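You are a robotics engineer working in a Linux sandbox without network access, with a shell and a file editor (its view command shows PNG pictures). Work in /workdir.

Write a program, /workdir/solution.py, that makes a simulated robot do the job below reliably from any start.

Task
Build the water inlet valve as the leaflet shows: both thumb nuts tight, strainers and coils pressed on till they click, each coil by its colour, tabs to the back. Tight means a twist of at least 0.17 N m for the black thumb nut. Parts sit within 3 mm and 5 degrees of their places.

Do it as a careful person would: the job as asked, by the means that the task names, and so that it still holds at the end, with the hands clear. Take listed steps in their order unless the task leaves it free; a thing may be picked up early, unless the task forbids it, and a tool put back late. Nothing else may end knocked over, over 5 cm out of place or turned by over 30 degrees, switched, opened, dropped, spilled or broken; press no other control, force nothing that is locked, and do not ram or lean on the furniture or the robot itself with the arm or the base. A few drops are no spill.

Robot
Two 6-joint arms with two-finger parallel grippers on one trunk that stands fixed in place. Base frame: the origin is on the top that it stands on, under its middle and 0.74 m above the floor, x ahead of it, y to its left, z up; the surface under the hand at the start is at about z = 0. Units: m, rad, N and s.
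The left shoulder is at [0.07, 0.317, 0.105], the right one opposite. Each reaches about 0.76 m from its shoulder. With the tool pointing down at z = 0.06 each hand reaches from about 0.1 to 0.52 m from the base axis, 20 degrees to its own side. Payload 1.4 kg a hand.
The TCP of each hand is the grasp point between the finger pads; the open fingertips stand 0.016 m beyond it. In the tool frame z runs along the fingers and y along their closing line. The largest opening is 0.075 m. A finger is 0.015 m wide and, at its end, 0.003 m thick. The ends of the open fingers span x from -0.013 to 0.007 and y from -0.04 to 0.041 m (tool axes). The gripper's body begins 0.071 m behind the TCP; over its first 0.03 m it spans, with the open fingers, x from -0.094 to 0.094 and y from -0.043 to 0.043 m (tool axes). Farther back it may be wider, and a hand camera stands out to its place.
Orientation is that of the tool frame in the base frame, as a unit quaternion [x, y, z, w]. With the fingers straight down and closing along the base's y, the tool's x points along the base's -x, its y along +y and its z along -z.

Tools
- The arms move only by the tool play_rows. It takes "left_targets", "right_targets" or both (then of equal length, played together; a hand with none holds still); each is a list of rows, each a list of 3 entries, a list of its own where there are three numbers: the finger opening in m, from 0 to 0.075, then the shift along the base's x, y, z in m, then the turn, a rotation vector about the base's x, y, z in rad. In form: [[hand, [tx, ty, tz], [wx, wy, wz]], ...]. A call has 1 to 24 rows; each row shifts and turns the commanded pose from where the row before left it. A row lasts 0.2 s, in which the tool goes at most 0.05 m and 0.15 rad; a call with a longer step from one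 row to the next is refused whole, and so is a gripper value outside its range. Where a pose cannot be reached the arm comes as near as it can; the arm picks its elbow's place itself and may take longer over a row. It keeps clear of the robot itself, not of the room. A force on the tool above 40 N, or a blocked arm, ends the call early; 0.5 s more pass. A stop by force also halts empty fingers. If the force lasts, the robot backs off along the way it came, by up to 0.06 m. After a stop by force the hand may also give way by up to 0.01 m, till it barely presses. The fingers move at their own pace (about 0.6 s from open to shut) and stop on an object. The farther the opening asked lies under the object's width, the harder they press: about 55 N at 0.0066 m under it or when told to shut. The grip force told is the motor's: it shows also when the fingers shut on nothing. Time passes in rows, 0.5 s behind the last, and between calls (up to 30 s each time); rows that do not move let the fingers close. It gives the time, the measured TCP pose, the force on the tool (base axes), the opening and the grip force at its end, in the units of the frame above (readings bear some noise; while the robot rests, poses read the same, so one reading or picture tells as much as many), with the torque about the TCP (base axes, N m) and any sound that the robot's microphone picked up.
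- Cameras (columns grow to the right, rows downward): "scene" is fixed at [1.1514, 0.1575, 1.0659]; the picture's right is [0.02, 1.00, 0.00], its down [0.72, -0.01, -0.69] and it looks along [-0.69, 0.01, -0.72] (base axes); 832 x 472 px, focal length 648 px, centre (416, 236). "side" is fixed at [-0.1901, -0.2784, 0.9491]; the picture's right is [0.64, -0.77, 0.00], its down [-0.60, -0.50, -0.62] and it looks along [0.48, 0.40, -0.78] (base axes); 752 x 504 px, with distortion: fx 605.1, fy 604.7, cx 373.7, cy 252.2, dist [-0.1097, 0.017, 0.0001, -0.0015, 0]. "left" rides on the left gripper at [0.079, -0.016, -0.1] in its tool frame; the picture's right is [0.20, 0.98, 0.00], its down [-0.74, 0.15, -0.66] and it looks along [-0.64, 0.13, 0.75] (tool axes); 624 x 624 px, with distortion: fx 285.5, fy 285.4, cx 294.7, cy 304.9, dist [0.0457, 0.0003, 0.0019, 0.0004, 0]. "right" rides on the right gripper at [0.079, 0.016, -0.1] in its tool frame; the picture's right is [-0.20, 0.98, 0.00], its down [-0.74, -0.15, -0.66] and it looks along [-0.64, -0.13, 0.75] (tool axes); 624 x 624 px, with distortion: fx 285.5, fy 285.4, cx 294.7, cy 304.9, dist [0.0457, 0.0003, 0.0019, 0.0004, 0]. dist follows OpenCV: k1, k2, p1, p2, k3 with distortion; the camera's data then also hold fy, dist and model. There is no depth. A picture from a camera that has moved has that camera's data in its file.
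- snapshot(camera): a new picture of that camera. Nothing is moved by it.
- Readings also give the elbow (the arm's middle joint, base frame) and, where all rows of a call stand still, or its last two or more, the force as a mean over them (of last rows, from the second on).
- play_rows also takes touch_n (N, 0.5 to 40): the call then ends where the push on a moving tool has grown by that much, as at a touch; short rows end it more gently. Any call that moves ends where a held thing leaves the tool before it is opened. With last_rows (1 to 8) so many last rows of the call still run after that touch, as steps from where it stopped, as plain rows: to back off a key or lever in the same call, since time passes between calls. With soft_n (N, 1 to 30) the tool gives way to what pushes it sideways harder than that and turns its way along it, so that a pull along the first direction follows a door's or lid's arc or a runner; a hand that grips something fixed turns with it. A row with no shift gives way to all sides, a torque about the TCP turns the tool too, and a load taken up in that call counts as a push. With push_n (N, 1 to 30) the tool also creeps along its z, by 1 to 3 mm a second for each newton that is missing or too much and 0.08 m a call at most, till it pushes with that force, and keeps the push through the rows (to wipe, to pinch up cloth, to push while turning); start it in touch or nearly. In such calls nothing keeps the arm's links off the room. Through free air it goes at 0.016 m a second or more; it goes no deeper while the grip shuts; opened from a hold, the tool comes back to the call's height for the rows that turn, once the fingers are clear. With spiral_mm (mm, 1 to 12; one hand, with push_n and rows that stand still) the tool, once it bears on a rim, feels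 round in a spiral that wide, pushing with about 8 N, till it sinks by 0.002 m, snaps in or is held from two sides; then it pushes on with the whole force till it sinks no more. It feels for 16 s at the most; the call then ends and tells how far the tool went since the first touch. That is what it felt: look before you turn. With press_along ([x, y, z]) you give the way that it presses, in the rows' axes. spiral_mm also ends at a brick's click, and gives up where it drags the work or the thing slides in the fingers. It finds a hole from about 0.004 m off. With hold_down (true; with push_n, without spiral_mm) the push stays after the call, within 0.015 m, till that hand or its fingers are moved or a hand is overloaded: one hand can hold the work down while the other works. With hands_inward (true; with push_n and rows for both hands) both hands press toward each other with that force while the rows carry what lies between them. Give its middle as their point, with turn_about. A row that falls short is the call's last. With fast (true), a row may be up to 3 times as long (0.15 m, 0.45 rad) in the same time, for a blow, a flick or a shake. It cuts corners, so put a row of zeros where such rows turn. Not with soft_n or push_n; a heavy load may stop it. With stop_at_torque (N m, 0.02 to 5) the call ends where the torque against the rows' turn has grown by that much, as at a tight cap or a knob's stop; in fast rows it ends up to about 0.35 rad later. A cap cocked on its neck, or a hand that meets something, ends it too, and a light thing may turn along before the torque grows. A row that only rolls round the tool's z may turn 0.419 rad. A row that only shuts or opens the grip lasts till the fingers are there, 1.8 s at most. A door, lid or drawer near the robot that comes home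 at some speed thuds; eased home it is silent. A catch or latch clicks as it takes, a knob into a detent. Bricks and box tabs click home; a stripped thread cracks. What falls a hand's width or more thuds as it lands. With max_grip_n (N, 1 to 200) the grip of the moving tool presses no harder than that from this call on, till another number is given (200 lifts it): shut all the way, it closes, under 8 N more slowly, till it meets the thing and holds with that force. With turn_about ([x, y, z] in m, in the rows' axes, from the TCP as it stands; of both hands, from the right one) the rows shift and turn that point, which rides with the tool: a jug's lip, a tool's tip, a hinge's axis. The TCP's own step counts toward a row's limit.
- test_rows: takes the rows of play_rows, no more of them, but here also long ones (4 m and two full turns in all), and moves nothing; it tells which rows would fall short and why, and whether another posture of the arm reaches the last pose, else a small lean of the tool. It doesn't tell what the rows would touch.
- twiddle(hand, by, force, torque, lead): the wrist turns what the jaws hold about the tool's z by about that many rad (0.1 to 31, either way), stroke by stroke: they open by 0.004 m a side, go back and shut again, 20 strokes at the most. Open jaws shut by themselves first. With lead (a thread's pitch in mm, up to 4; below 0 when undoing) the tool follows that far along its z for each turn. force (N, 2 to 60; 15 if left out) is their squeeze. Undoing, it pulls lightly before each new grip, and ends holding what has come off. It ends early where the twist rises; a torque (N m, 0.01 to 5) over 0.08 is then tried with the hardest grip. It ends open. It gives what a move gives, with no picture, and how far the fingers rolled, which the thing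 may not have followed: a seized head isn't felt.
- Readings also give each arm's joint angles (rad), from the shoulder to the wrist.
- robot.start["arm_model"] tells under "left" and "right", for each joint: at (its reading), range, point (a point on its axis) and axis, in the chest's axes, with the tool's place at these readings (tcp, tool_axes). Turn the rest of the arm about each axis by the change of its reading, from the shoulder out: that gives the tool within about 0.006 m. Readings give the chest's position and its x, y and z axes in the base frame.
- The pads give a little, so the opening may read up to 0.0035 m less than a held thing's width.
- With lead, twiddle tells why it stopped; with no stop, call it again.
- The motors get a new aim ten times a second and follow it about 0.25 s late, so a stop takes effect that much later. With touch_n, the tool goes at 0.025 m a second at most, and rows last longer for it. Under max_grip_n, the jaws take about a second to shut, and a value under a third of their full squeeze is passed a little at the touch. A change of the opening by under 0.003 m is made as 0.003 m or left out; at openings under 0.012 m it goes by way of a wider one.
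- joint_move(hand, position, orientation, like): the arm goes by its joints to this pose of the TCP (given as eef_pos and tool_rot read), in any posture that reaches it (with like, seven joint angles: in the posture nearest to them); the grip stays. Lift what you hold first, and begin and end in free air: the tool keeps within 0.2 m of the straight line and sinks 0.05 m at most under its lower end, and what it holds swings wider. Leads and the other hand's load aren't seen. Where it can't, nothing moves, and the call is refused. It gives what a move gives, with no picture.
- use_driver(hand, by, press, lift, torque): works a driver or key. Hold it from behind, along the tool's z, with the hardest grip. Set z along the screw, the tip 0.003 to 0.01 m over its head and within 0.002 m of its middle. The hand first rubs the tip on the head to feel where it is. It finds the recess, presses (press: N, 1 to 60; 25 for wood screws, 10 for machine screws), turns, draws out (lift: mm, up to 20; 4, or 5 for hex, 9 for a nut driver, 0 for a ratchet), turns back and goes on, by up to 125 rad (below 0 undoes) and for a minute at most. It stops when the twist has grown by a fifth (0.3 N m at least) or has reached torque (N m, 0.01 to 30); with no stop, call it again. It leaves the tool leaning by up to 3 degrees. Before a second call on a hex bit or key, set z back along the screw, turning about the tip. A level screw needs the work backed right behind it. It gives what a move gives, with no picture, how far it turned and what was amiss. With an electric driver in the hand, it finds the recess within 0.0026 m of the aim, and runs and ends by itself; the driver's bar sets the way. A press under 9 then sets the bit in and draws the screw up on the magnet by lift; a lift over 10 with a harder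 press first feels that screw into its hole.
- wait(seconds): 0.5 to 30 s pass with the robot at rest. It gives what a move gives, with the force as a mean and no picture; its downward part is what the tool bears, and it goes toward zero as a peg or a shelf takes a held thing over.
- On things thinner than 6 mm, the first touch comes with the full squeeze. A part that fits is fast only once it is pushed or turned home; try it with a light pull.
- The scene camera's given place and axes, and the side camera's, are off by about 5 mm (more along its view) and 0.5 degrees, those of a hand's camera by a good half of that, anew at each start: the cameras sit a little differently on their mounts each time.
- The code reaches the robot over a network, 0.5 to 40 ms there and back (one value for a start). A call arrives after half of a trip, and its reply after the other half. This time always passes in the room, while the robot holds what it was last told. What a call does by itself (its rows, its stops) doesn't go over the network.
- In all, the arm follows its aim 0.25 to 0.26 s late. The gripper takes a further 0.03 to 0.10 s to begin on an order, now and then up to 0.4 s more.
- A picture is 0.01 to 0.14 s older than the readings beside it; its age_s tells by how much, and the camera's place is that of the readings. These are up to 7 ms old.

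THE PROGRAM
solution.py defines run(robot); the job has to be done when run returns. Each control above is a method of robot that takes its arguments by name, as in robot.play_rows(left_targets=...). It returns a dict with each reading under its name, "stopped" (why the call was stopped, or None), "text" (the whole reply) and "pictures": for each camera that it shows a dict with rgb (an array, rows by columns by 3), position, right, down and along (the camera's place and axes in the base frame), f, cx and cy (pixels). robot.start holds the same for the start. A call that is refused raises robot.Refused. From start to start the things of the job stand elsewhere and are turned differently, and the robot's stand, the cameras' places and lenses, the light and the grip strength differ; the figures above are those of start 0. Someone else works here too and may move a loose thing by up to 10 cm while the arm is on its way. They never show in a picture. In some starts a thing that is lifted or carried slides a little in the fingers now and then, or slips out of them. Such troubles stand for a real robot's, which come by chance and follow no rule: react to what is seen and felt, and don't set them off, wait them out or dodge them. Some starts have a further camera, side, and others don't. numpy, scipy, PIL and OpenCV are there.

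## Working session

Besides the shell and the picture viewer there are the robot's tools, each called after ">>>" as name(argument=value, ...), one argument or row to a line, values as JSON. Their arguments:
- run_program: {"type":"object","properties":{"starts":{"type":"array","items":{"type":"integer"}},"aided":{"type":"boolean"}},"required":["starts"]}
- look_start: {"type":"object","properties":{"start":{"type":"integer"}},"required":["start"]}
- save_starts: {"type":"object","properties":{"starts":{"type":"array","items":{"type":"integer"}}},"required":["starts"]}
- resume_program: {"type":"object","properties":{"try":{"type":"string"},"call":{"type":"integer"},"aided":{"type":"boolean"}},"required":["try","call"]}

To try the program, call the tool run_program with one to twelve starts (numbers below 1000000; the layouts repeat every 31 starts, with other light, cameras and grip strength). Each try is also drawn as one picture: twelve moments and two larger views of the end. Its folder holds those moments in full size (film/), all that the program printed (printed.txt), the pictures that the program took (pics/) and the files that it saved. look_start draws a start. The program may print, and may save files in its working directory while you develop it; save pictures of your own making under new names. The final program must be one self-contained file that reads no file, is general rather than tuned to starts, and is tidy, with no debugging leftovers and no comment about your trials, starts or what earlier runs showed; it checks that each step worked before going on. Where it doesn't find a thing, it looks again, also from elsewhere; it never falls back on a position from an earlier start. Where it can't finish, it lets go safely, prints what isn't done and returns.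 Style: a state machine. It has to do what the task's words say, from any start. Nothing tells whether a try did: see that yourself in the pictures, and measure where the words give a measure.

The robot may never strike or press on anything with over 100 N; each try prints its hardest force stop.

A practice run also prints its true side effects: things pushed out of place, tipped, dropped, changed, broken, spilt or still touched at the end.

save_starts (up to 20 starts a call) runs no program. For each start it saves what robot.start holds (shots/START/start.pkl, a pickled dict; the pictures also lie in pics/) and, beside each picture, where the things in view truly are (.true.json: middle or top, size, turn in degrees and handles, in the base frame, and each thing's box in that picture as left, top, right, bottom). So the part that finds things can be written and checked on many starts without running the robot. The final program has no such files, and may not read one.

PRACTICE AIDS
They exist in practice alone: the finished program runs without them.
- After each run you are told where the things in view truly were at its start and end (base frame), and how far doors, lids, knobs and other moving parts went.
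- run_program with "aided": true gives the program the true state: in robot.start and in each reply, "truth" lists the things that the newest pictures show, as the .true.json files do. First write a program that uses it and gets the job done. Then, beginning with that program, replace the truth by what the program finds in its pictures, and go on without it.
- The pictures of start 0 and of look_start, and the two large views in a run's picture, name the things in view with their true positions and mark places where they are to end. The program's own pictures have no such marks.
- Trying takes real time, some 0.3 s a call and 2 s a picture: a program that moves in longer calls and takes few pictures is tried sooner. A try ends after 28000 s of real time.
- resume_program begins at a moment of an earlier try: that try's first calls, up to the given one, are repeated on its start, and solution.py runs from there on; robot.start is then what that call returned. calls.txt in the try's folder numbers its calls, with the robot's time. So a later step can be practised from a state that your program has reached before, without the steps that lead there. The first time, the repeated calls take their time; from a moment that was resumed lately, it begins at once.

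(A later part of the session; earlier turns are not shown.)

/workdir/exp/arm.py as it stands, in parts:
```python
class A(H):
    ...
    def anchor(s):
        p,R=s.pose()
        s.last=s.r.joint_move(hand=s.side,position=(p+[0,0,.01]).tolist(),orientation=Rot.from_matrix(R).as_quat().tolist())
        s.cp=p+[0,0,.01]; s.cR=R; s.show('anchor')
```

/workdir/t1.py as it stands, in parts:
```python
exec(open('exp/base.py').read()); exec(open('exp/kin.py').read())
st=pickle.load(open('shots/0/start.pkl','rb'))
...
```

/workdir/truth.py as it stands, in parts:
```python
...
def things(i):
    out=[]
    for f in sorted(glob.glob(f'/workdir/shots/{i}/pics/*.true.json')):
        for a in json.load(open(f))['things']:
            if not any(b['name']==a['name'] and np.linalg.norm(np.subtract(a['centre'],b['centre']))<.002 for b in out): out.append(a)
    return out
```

View /workdir/v/a.png

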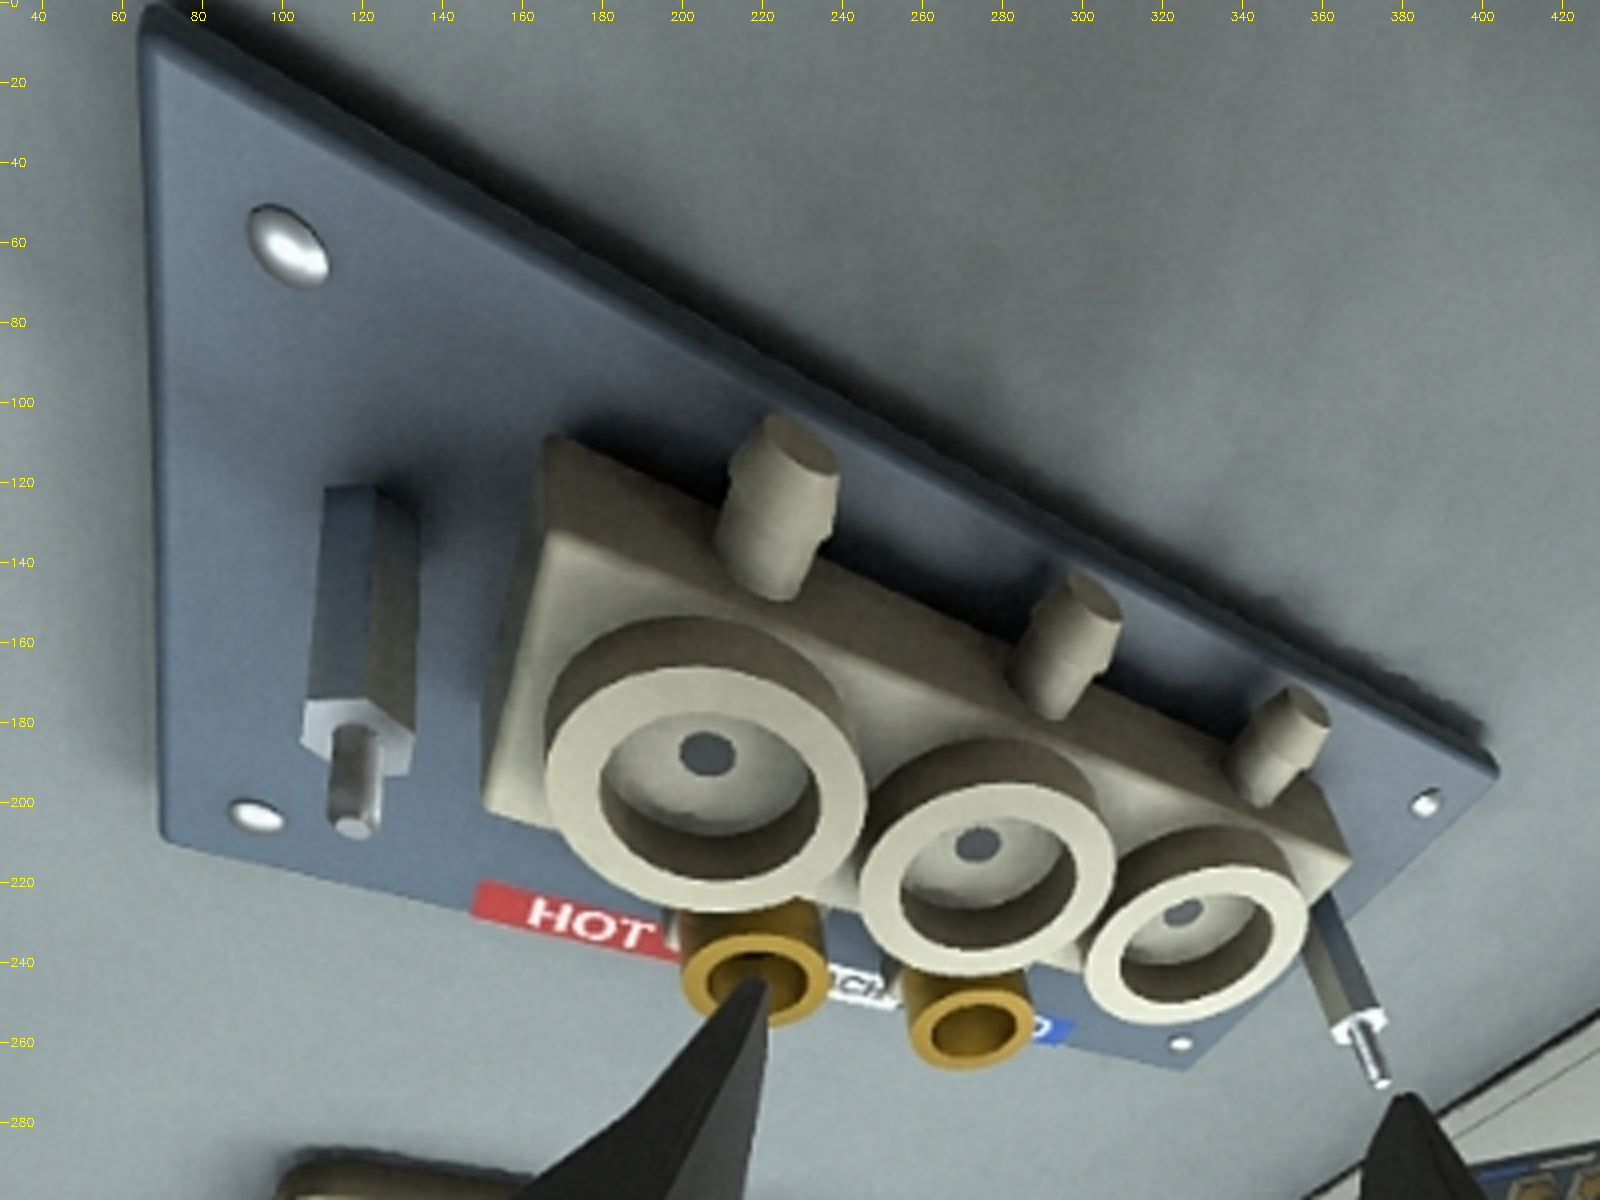

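View /workdir/v/b.png

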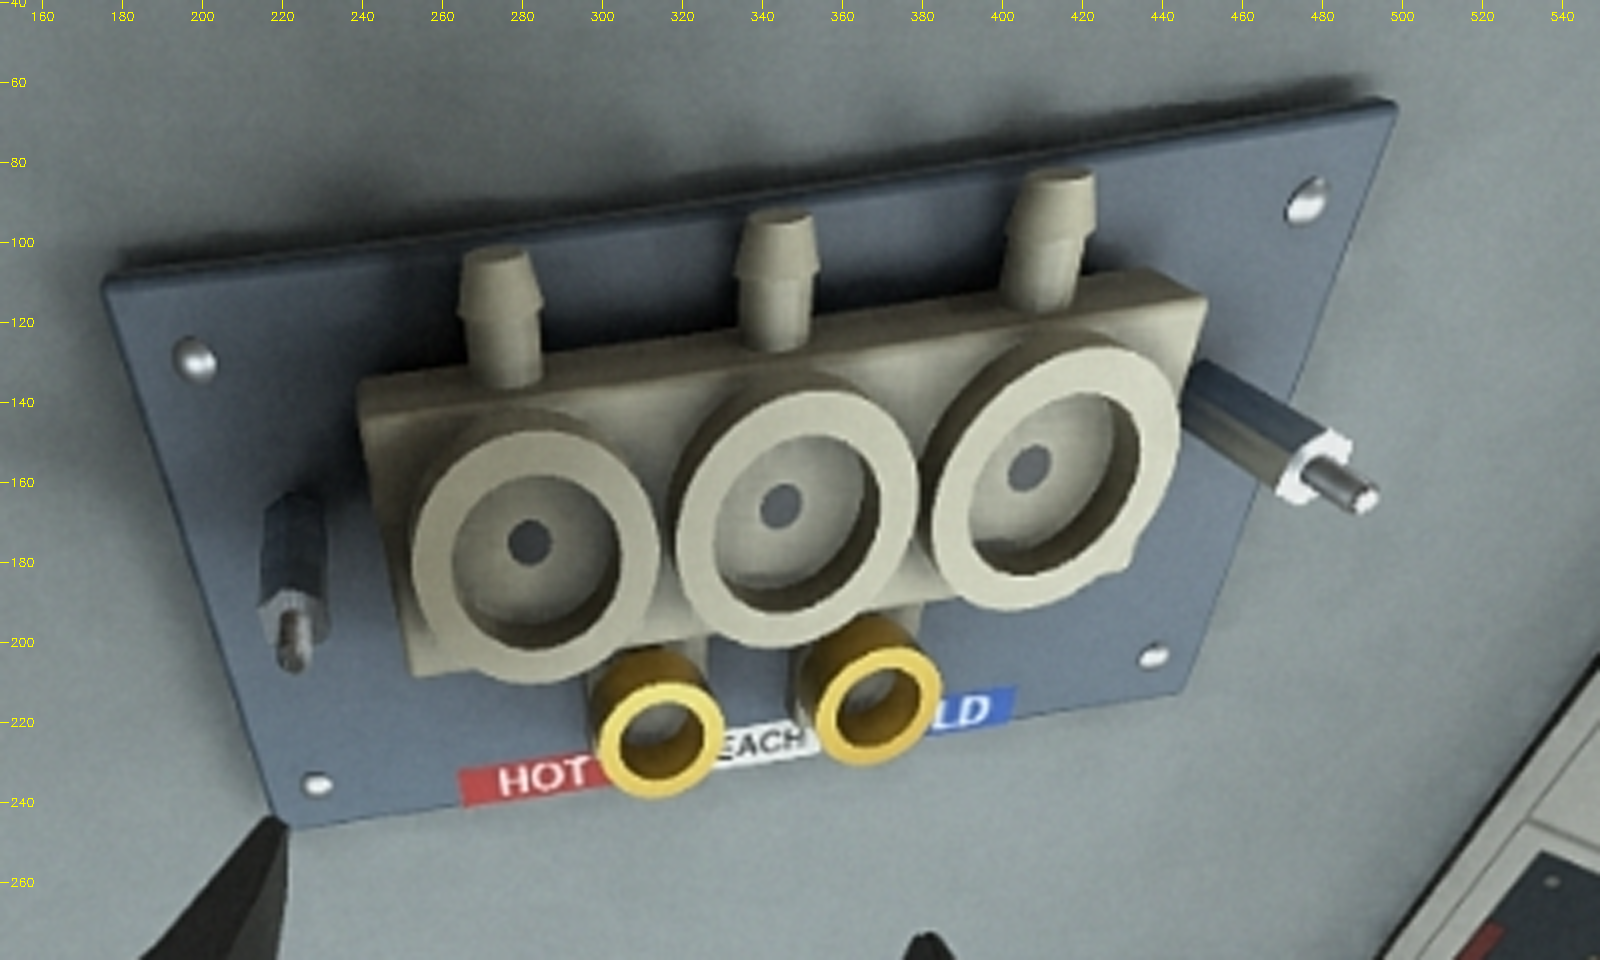

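```bash
cd /workdir; cat > t2.py <<'E'
exec(open('exp/base.py').read())
import cv2
from scipy.optimize import least_squares
A=dict(c00=(160,840),c10=(1188,1070),c11=(1498,772),c01=(148,22),r01=(288,246),r00=(256,816),r11=(1427,803),r10=(1181,1043),d0=(707,754),d1=(978,845),d2=(1183,910),
 b01=(555,537),b00=(485,808),b11=(1351,862),bb01=(548,432),s0=(355,826),s1=(1381,1082),h0=(358,738),h1=(1360,1025),p1=(973,1026),p0=(755,978),L0=(470,916),L1=(478,880),L2=(1062,1046),L3=(1076,1020),
 n0=(800,447),n1=(1094,597),n2=(1306,708),g0=(706,786),g1=(988,877),g2=(1197,944))
B=dict(c00=(280,828),c10=(1183,692),c11=(1398,104),c01=(103,286),r01=(195,360),r00=(317,784),r11=(1307,201),r10=(1154,656),d0=(530,542),d1=(781,506),d2=(1029,468),
 b01=(362,420),b00=(413,676),b11=(1207,298),bb01=(358,382),s0=(296,660),s1=(1366,499),h0=(293,618),h1=(1313,466),p1=(878,704),p0=(661,738),L0=(463,807),L1=(459,770),L2=(1011,719),L3=(1015,686),
 n0=(497,254),n1=(779,215),n2=(1066,174),g0=(536,558),g1=(797,520),g2=(1056,477))
cams=[json.load(open(f'runs/004_start4/pics/{n}_left.json')) for n in('024','017')]
obs=[{k:((np.array(v)+.5)/4-.5+o) for k,v in D.items()} for D,o in((A,(30,0)),(B,(150,40)))]
names=list(A)
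def proj(c,x,P):
    R=np.array([c['right'],c['down'],c['along']])@Rot.from_rotvec(x[:3]).as_matrix()
    Pw=Rot.from_euler('z',5,degrees=True).apply(P)+[.271,.192,0]
    pc=(Pw-c['position']-x[3:])@R.T
    return cv2.projectPoints(pc,np.zeros(3),np.zeros(3),np.array([[c['f'],0,c['cx']],[0,c['fy'],c['cy']],[0,0,1]]),np.array(c['dist'],float))[0][:,0]
def res(x):
    P=x[12:].reshape(-1,3); r=[]
    for i in range(2): r.append((proj(cams[i],x[6*i:6*i+6],P)-[obs[i][k] for k in names]).ravel())
    r.append(((P[:4,:2]-np.array([[-.11,-.054],[.11,-.054],[.11,.054],[-.11,.054]]))*2e3).ravel())
    r.append((P[:4,2]-P[0,2])*2e3); r.append((P[4:8,2]-P[4,2])*2e3); r.append([(P[names.index('s0'),2]+P[names.index('s1'),2]-.13)*3e3])
    return np.concatenate(r)
s=least_squares(res,np.zeros(12+3*len(names)))
print(s.x[:12],np.abs(s.fun).max())
for k,p in zip(names,s.x[12:].reshape(-1,3)): print(k,np.round(p*1e3,1))
E
python3 t2.py
```

```text
[-0.0204 -0.0411  0.0561  0.0013  0.0004  0.0017 -0.0175 -0.0169  0.0224  0.0001  0.0051  0.0012] 0.9420541415677803
c00 [-110.2  -53.9    7.2]
c10 [110.1 -53.8   7.2]
c11 [110.   53.9   7.2]
c01 [-109.9   53.9    7.2]
r01 [-98.5  42.8  10.5]
r00 [-98.5 -40.8  10.5]
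r11 [97.3 43.1 10.5]
r10 [ 97.1 -40.6  10.5]
d0 [-46.8  15.3  33.1]
d1 [-1.  15.2 33.1]
d2 [45.5 14.8 31.8]
b01 [-71.9  38.3  34.6]
b00 [-71.8  -7.3  31.7]
b11 [70.2 37.3 31.7]
bb01 [-72.   37.2  11.5]
s0 [-88.2  15.9  66. ]
s1 [87.5 14.6 64. ]
h0 [-88.6  16.5  52.6]
h1 [86.9 15.3 50.2]
p1 [ 22.7 -28.3  32.3]
p0 [-23.8 -28.3  32.6]
L0 [-66.8 -52.2  10.5]
L1 [-66.8 -42.8  10.3]
L2 [ 65.8 -51.4  10.4]
L3 [ 66.9 -45.    6.8]
n0 [-46.6  54.8  22.1]
n1 [-1.  55.1 22.1]
n2 [46.5 54.3 20.6]
g0 [-46.9  14.6  38.9]
g1 [-0.2 15.2 40.1]
g2 [45.6 16.2 41.3]
```

```bash
cd /workdir; mkdir -p src; cat > exp/vis.py <<'E'
import cv2
MM=1e-3
def pose(R=None,t=(0,0,0)):
    T=np.eye(4); T[:3,3]=t
    if R is not None: T[:3,:3]=R
    return T
def inv(T): return pose(T[:3,:3].T,-T[:3,:3].T@T[:3,3])
def rot(v): return cv2.Rodrigues(np.array(v,float))[0]
def rotvec(R): return Rot.from_matrix(R).as_rotvec()
def rz(a): return rot([0,0,a])
def apply(T,P): return np.asarray(P)@T[:3,:3].T+T[:3,3]
class View:
    def __init__(s,pic):
        s.rgb=np.asarray(pic['rgb']); s.img=cv2.GaussianBlur(s.rgb.astype(np.float32),(0,0),.7)
        s.f=np.array([pic['f'],pic.get('fy',pic['f'])]); s.c=np.array([pic['cx'],pic['cy']])-.5
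        s.dist=np.array(pic.get('dist',np.zeros(5)),float)
        s.T=pose(Rot.from_matrix(np.array([pic['right'],pic['down'],pic['along']]).T).as_matrix(),pic['position'])
        s.free=np.ones(s.rgb.shape[:2],bool)
    def project(s,P):
        z=np.maximum(P[...,2],1e-3); x=np.clip(P[...,0]/z,-1.8,1.8); y=np.clip(P[...,1]/z,-1.8,1.8)
        k1,k2,p1,p2,k3=s.dist; r=x*x+y*y; g=1+r*(k1+r*(k2+r*k3))
        return np.stack([x*g+2*p1*x*y+p2*(r+2*x*x),y*g+p1*(r+2*y*y)+2*p2*x*y],-1)*s.f+s.c
    def ray(s,px):
        K=np.array([[s.f[0],0,s.c[0]],[0,s.f[1],s.c[1]],[0,0,1]])
        u=cv2.undistortPoints(np.array(px,float).reshape(-1,1,2),K,s.dist)[:,0]
        return np.c_[u,np.ones(len(u))]
    def sees(s,px,m=3):
        h,w=s.free.shape; i=np.rint(px).astype(int)
        ok=(i[...,0]>=m)&(i[...,0]<w-m)&(i[...,1]>=m)&(i[...,1]<h-m)
        return ok&s.free[np.clip(i[...,1],0,h-1),np.clip(i[...,0],0,w-1)]
    def sample(s,px):
        px=px.astype(np.float32)
        return cv2.remap(s.img,px[...,0],px[...,1],cv2.INTER_CUBIC,borderMode=cv2.BORDER_REPLICATE)
class Shape:
    def __init__(s):
        s.cyls=[];s.boxes=[];s.walls=[];s.P=np.zeros((0,3));s.D=np.zeros((0,3));s.tag=[]
    def _add(s,P,D,tag):
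        s.P=np.vstack([s.P,P*MM]);s.D=np.vstack([s.D,D]);s.tag+=[tag]*len(P)
    def circle(s,x,y,z,r,n=None,tag=''):
        n=n or max(12,int(r*2.5)); a=(np.arange(n)+.5)*2*np.pi/n
        s._add(np.c_[x+r*np.cos(a),y+r*np.sin(a),np.full(n,z)],np.c_[-np.sin(a),np.cos(a),np.zeros(n)],tag)
    def line(s,a,b,n,tag=''):
        a=np.array(a,float);d=np.array(b)-a
        s._add(a+np.outer((np.arange(n)+1)/(n+1),d),np.tile(d/np.linalg.norm(d),(n,1)),tag)
    def rect(s,x0,x1,y0,y1,z,nx,ny,tag=''):
        c=[(x0,y0,z),(x1,y0,z),(x1,y1,z),(x0,y1,z)]
        for i in range(4): s.line(c[i],c[(i+1)%4],ny if i%2 else nx,tag)
    def cylinder(s,x,y,z0,z1,r,bore=0,wall=0,tag=''):
        s.cyls.append(np.array([x,y,z0,z1,r,bore])*MM)
        if wall: s.walls.append((np.array([x,y,z0,z1,r])*MM,wall,tag))
    def box(s,x0,x1,y0,y1,z0,z1): s.boxes.append(np.array([[x0,y0,z0],[x1,y1,z1]])*MM)
    def hides(s,P,eye,eps=2e-4):
        d=eye-P; d[np.abs(d)<1e-9]=1e-9; hid=np.zeros(len(P),bool)
        dd=(d[:,:2]**2).sum(1)
        for x,y,z0,z1,r,bore in s.cyls:
            ta=(z0+eps-P[:,2])/d[:,2];tb=(z1-eps-P[:,2])/d[:,2]
            t0=np.maximum(np.minimum(ta,tb),0);t1=np.minimum(np.maximum(ta,tb),1)
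            o=P[:,:2]-[x,y]; od=(o*d[:,:2]).sum(1); oo=(o*o).sum(1)
            rad=lambda t:np.sqrt(np.maximum(oo+2*t*od+t*t*dd,0))
            hid|=(t1>t0)&(rad(np.clip(-od/dd,t0,t1))<r-eps)&(np.maximum(rad(t0),rad(t1))>bore+eps)
        for lo,hi in s.boxes:
            ta=(lo+eps-P)/d;tb=(hi-eps-P)/d
            hid|=np.maximum(np.minimum(ta,tb).max(1),0)<np.minimum(np.maximum(ta,tb).min(1),1)
        return hid
    def edges(s,eye):
        P=[s.P];D=[s.D];tag=list(s.tag)
        for (x,y,z0,z1,r),n,tg in s.walls:
            e=eye[:2]-[x,y]; a=np.arctan2(e[1],e[0]); h=np.arccos(min(1,r/np.linalg.norm(e)))
            z=z0+(z1-z0)*(np.arange(n)+1)/(n+1)
            for sg in(-1,1):
                P.append(np.c_[np.full(n,x+r*np.cos(a+sg*h)),np.full(n,y+r*np.sin(a+sg*h)),z]);D.append(np.tile([0,0,-sg],(n,1)));tag+=[tg]*n
        return np.vstack(P),np.vstack(D),np.array(tag)
def outline(view,shape,T):
    eye=inv(T)[:3,3]; P,D,tag=shape.edges(eye)
    px=view.project(apply(T,P)); t=view.project(apply(T,P+D*1e-4))-px
    t/=np.linalg.norm(t,axis=1)[:,None]+1e-12
    ok=view.sees(px)&~shape.hides(P,eye)&(apply(T,P)[:,2]>.01)
    return P,px,np.c_[-t[:,1],t[:,0]],ok,tag
def profile(view,px,n,L):
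    o=np.arange(-L-1,L+1.01,.5); t=np.c_[n[:,1],-n[:,0]]
    g=px[:,None]+o[None,:,None]*n[:,None]
    c=(view.sample(g)+view.sample(g+t[:,None])+view.sample(g-t[:,None]))/3
    d=(c[:,2:]-c[:,:-2])
    return o[1:-1],np.linalg.norm(d,axis=2)/1.732
def peaks(o,g,sig):
    m=g[:,1:-1]; pk=(m>=g[:,:-2])&(m>g[:,2:])
    w=np.where(pk,m/(m+6)*np.exp(-.5*(o[1:-1]/sig)**2),0)
    k=w.argmax(1); i=np.arange(len(g)); a,b,c=g[i,k],g[i,k+1],g[i,k+2]
    off=o[k+1]+.5*np.clip(.5*(a-c)/np.minimum(a-2*b+c,-1e-6),-.5,.5)
    return off,np.where(w[i,k]>0,b*b/(b*b+25),0)
def step(T,x): return pose(T[:3,:3]@rot(x[:3]),T[:3,3]+T[:3,:3]@x[3:])
def jac(view,T,P,n):
    p0=view.project(apply(T,P))
    return np.stack([((view.project(apply(step(T,e*1e-5),P))-p0)*n).sum(1)/1e-5 for e in np.eye(6)],1)
def refine(view,shape,T,sigs=(4,3,2,1.5,1,1)):
    for sig in sigs:
        P,px,n,ok,tag=outline(view,shape,T); P,px,n=P[ok],px[ok],n[ok]
        off,w=peaks(*profile(view,px,n,int(2.5*sig+1)),sig)
        J=jac(view,T,P,n); x=np.zeros(6)
        for _ in range(4):
            W=w/(1+((off-J@x)/(.4*sig))**2)
            x=np.linalg.solve(J.T@(J*W[:,None])+np.eye(6),J.T@(W*off))
        T=step(T,x)
    return T,(w*(np.abs(off-J@x)<.8)).mean(),len(P)
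def shift_search(view,px,n,R):
    gx=cv2.Sobel(view.img,-1,1,0)/8;gy=cv2.Sobel(view.img,-1,0,1)/8
    acc=np.zeros((2*R+1,2*R+1),np.float32); maps=[]
    mag=np.sqrt((gx**2+gy**2).mean(2))
    for k in range(8):
        a=k*np.pi/8; g=np.sqrt(((gx*np.cos(a)+gy*np.sin(a))**2).mean(2))
        maps.append(np.pad(cv2.GaussianBlur((g/(mag+4))**3,(0,0),1.5),R+1))
    b=np.rint(np.arctan2(n[:,1],n[:,0])/np.pi*8).astype(int)%8
    for (x,y),k in zip(np.rint(px).astype(int)+1,b): acc+=maps[k][y:y+2*R+1,x:x+2*R+1]
    y,x=np.unravel_index(acc.argmax(),acc.shape)
    return np.array([x-R,y-R]),acc.max()/len(px)
def draw(view,shape,T,s=3,im=None,col=(0,255,0)):
    P,px,n,ok,tag=outline(view,shape,T)
    if im is None: im=cv2.resize(view.rgb[:,:,::-1],None,fx=s,fy=s,interpolation=cv2.INTER_CUBIC)
    for p in px[ok]: cv2.circle(im,tuple(np.rint((p+.5)*s-.5).astype(int).tolist()),1,col,-1)
    return im
E
cat > t3.py <<'E'
for f in('base','kin','vis'): exec(open(f'exp/{f}.py').read())
from scipy.optimize import least_squares
D=dict(px=46,by=15,rz=41,ro=21.5,ri=15,fz=32,dr=4,qx=23,qy=-28,qz=33,qo=13,qi=9,sx=88,hz=51,sz=65,sr=3,pz=9,bx=71,b0=-7,b1=37,bz=32,l0=-52,l1=-43,lx=67,vx=98,vy=42,vr=4,vz=10,X=110,Y=54)
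def valve(D):
    globals().update({'_'+k:v for k,v in D.items()}); s=Shape()
    s.rect(-_X,_X,-_Y,_Y,_pz,30,16,'plate'); s.box(-110,110,-54,54,0,_pz)
    s.box(-_bx,_bx,_b0,_b1,_pz,_bz); s.rect(-_bx,_bx,_b0,_b1,_bz,20,8,'block')
    for x in(-_px,0,_px):
        s.cylinder(x,_by,_bz,_rz,_ro,_ri); s.circle(x,_by,_rz,_ro,48,'ro'); s.circle(x,_by,_rz,_ri,36,'ri'); s.circle(x,_by,_fz+.3,_dr,12,'dot')
        s.box(x-6,x+6,37,55,15,27)
    for x in(-_qx,_qx):
        s.cylinder(x,_qy,_pz,_qz,_qo,_qi); s.circle(x,_qy,_qz,_qo,32,'qo'); s.circle(x,_qy,_qz,_qi,24,'qi')
    for x in(-_sx,_sx):
        s.cylinder(x,_by,_pz,_hz,6); s.cylinder(x,_by,_hz+4,_sz,_sr,wall=5,tag='stud'); s.circle(x,_by,_sz-.5,_sr,12,'tip')
        for y in(-_vy,_vy): s.circle(np.sign(x)*_vx,y,_vz,_vr,12,'rivet')
    s.line((-_lx,_l1,_pz+.3),(_lx,_l1,_pz+.3),24,'lab')
    s.line((-_lx,_l0,_pz+.3),(_lx,_l0,_pz+.3),24,'lab0')
    for x in(-_lx,_lx): s.line((x,_l0,_pz+.3),(x,_l1,_pz+.3),3,'labx')
    return s
def grip_mask(view,side):
    m=np.zeros((624,624),np.uint8)
    pts=np.array([[205,232],[226,232],[210,420],[340,420],[355,262],[392,262],[500,380],[560,460],[624,624],[0,624],[0,380],[130,310]])
    if side=='right': pts[:,0]=590-pts[:,0]
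    cv2.fillPoly(m,[pts],1); view.free=m==0
def load(run):
    log=pickle.load(open(f'runs/{run}/log.pkl','rb')); out=[]; last=None
    for e in log:
        if e[0]=='q': last=e
        if e[0]=='snap':
            v=View(e[3]['pictures'][e[2]]); v.side=e[2]; v.read=e[4]; v.qc=last[2] if last else None; v.name=run+str(e[1]); v.truth=e[3].get('truth'); grip_mask(v,v.side); out.append(v)
    return out
if __name__=='__main__':
  from truth import things
  data=[]
  for st in (1,2,4,9):
    a=[a for a in things(st) if a['name']=='valve body'][0]
    W=pose(rz(np.radians(a['yaw'])),a['centre'][:2]+[0]); S=valve(D)
    for v in load(f'004_start{st}'):
        T=inv(v.T)@W; best=None
        for yaw in(-.06,-.03,0,.03,.06):
          for sc in(.97,1,1.03):
            T1=step(T,np.r_[0,0,yaw,0,0,0]); T1[:3,3]*=sc
            P,px,n,ok,tag=outline(v,S,T1); d,q=shift_search(v,px[ok],n[ok],35)
            if best is None or q>best[0]: best=(q,d,T1,px[ok].mean(0))
        q,d,T1,c=best; r=v.ray([c,c+d]); r/=np.linalg.norm(r,axis=1)[:,None]
        T1=pose(rot(np.cross(r[0],r[1])))@T1
        T2,fit,N=refine(v,S,T1); v.pose=T2; v.fit=fit; v.st=st; v.W=W; data.append(v)
    print(st,np.round([v.fit for v in data if v.st==st],2))
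  pickle.dump([(v.st,v.name,v.side,v.pose,v.fit) for v in data],open('poses.pkl','wb'))
  cv2.imwrite('v/a.png',np.vstack([draw(data[i],S,data[i].pose)[:900,100:1700] for i in(93,90)]))
E
time python3 t3.py
```

```text
1 [0.58 0.64 0.54 0.64 0.62 0.55 0.64 0.61 0.62 0.55 0.54 0.55 0.63 0.6  0.6  0.62 0.62 0.65 0.71 0.68 0.66 0.69 0.68 0.68 0.68 0.62 0.67 0.69 0.68 0.66 0.75
 0.73 0.73 0.64 0.75 0.72 0.69 0.75 0.69 0.69 0.71 0.71]
2 [0.72 0.74 0.76 0.74 0.71 0.78 0.74 0.69 0.74 0.74 0.74 0.75 0.81 0.74 0.8  0.77 0.71 0.71 0.78 0.74 0.75 0.75 0.75 0.74 0.76 0.74 0.74 0.78 0.76 0.71 0.74
 0.75 0.71 0.75 0.74 0.7  0.74 0.77 0.73 0.7  0.73 0.73]
4 [0.77 0.79 0.74 0.84 0.72 0.81 0.75 0.77 0.71 0.75 0.72 0.7  0.74 0.77 0.77 0.7  0.76 0.75 0.75 0.78 0.76 0.77 0.73 0.76 0.76 0.76 0.75 0.77 0.76 0.78 0.69
 0.55 0.66 0.63 0.61 0.61 0.63 0.65 0.68 0.68 0.71 0.6 ]
9 [0.17 0.72 0.24 0.68 0.32 0.15 0.73 0.36 0.22 0.7  0.68 0.73 0.7  0.7  0.66 0.76 0.52 0.72 0.69 0.73 0.71 0.72 0.71 0.71 0.78 0.69 0.77 0.74 0.73 0.65 0.75
 0.77 0.68 0.75 0.68 0.73 0.77 0.75 0.73 0.74 0.78 0.73]
real	5m43.669s
user	4m49.390s
sys	0m51.103s
```

View /workdir/v/a.png

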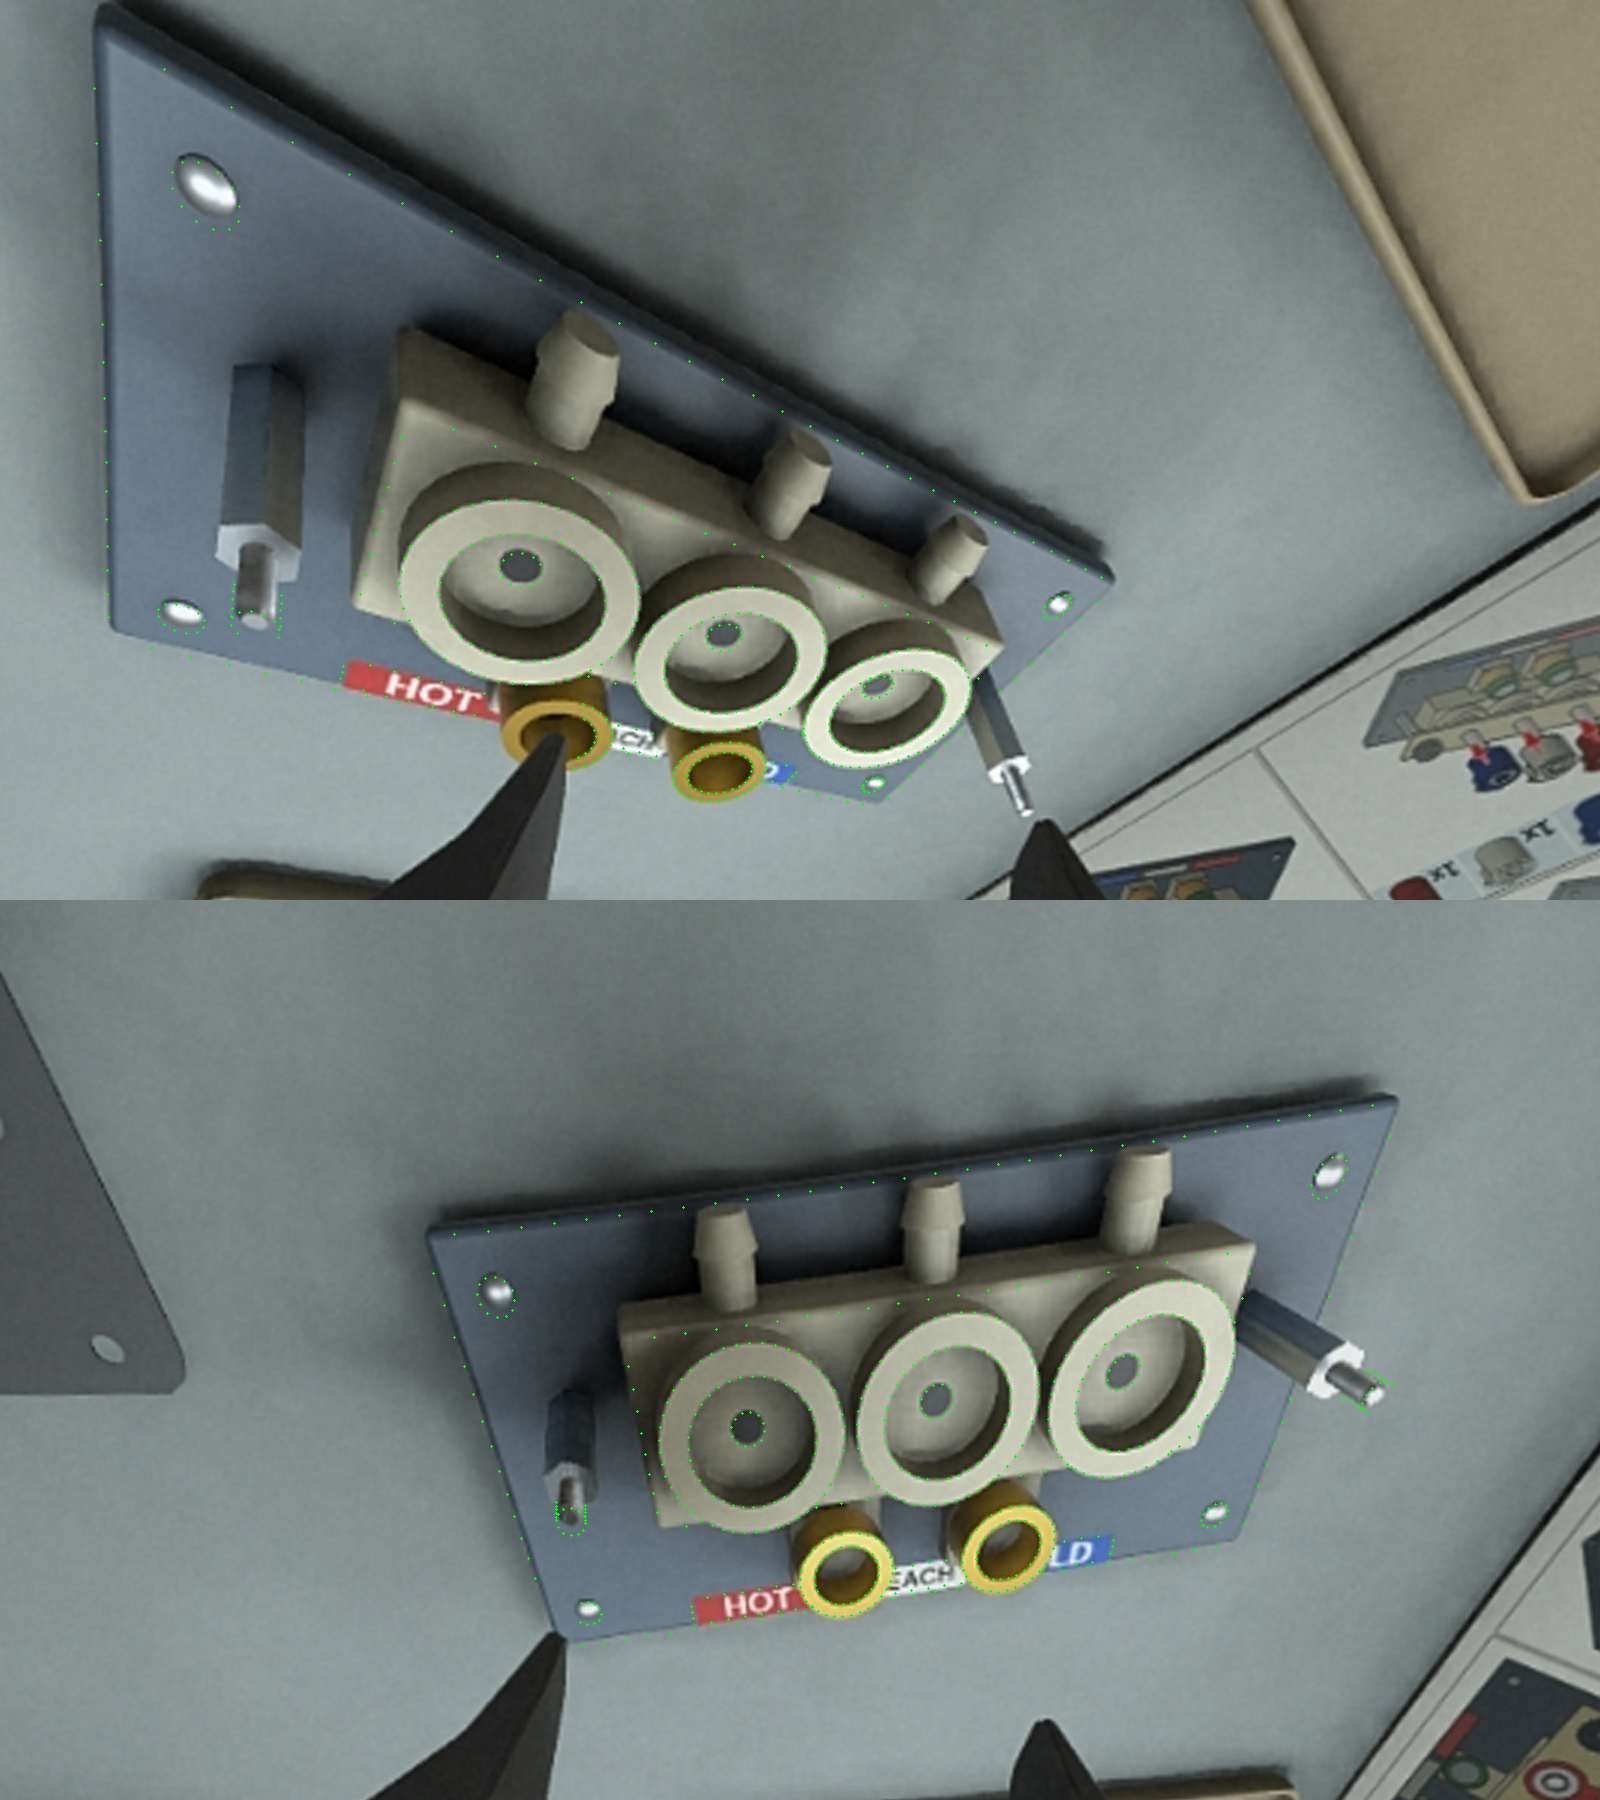

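```bash
cd /workdir; cat > t4.py <<'E'
src=open('t3.py').read().split("if __name__")[0]; exec(src)
P0={(a[1],a[2]):a for a in pickle.load(open('poses.pkl','rb'))}
data=[]
for st in(1,2,4,9):
    for v in load(f'004_start{st}')[::2]:
        a=P0[(v.name,v.side)]
        if a[4]>.55: v.pose=a[3]; data.append(v)
D.update(pz=8,vr=3,vz=8.5,sr=2.5,ro=21.8)
free=[k for k in D if k not in('px','by','rz','hz')]
for it,sig in enumerate((3,2,1.5,1,1,1)):
    S=valve(D); Ss=[valve({**D,k:D[k]+.01}) for k in free]
    Hh=np.eye(len(free))*.1; g=np.zeros(len(free)); st={}
    for v in data:
        v.pose,_,_=refine(v,S,v.pose,(sig,))
        P,px,n,ok,tag=outline(v,S,v.pose); eye=inv(v.pose)[:3,3]
        off,w=peaks(*profile(v,px[ok],n[ok],int(2.5*sig+1)),sig)
        Jd=np.stack([((v.project(apply(v.pose,s2.edges(eye)[0]))-px)*n).sum(1)[ok]/.01 for s2 in Ss],1)
        J=jac(v,v.pose,P[ok],n[ok]); W=w/(1+(off/(.4*sig))**2)
        A=np.linalg.solve(J.T@(J*W[:,None]),J.T@(Jd*W[:,None])); Jr=Jd-J@A
        Hh+=Jr.T@(Jr*W[:,None]); g+=Jr.T@(W*off)
        for t in set(tag[ok]): st.setdefault(t,[]).append(np.c_[off,w][tag[ok]==t])
    d=np.linalg.solve(Hh,g)
    for k,x in zip(free,d): D[k]+=1.3*x
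print({k:round(float(x),2) for k,x in D.items()})
for t,a in st.items():
    a=np.vstack(a); print(t,len(a),'w',a[:,1].mean().round(2),'mad',np.median(np.abs(a[:,0])).round(2))
E
time python3 t4.py
```

```text
{'px': 46.0, 'by': 15.0, 'rz': 41.0, 'ro': 21.6, 'ri': 14.84, 'fz': 30.72, 'dr': 3.71, 'qx': 23.02, 'qy': -28.18, 'qz': 33.22, 'qo': 13.27, 'qi': 8.94, 'sx': 87.6, 'hz': 51.0, 'sz': 64.19, 'sr': 1.87, 'pz': 8.8, 'bx': 71.82, 'b0': -7.96, 'b1': 37.75, 'bz': 29.95, 'l0': -53.02, 'l1': -42.91, 'lx': 66.18, 'vx': 97.82, 'vy': 42.03, 'vr': 2.66, 'vz': 9.46, 'X': 109.25, 'Y': 53.69}
labx 417 w 0.86 mad 0.21
block 2880 w 0.94 mad 0.21
stud 1327 w 0.89 mad 0.65
qi 3449 w 0.88 mad 0.16
tip 1271 w 0.85 mad 0.53
plate 5159 w 0.86 mad 0.43
ri 7612 w 0.97 mad 0.13
lab0 1454 w 0.94 mad 0.47
rivet 2753 w 0.95 mad 0.46
dot 2497 w 0.98 mad 0.17
qo 4599 w 0.92 mad 0.15
lab 1250 w 0.9 mad 0.57
ro 10106 w 0.96 mad 0.13
real	0m7.830s
user	0m7.379s
sys	0m0.586s
```

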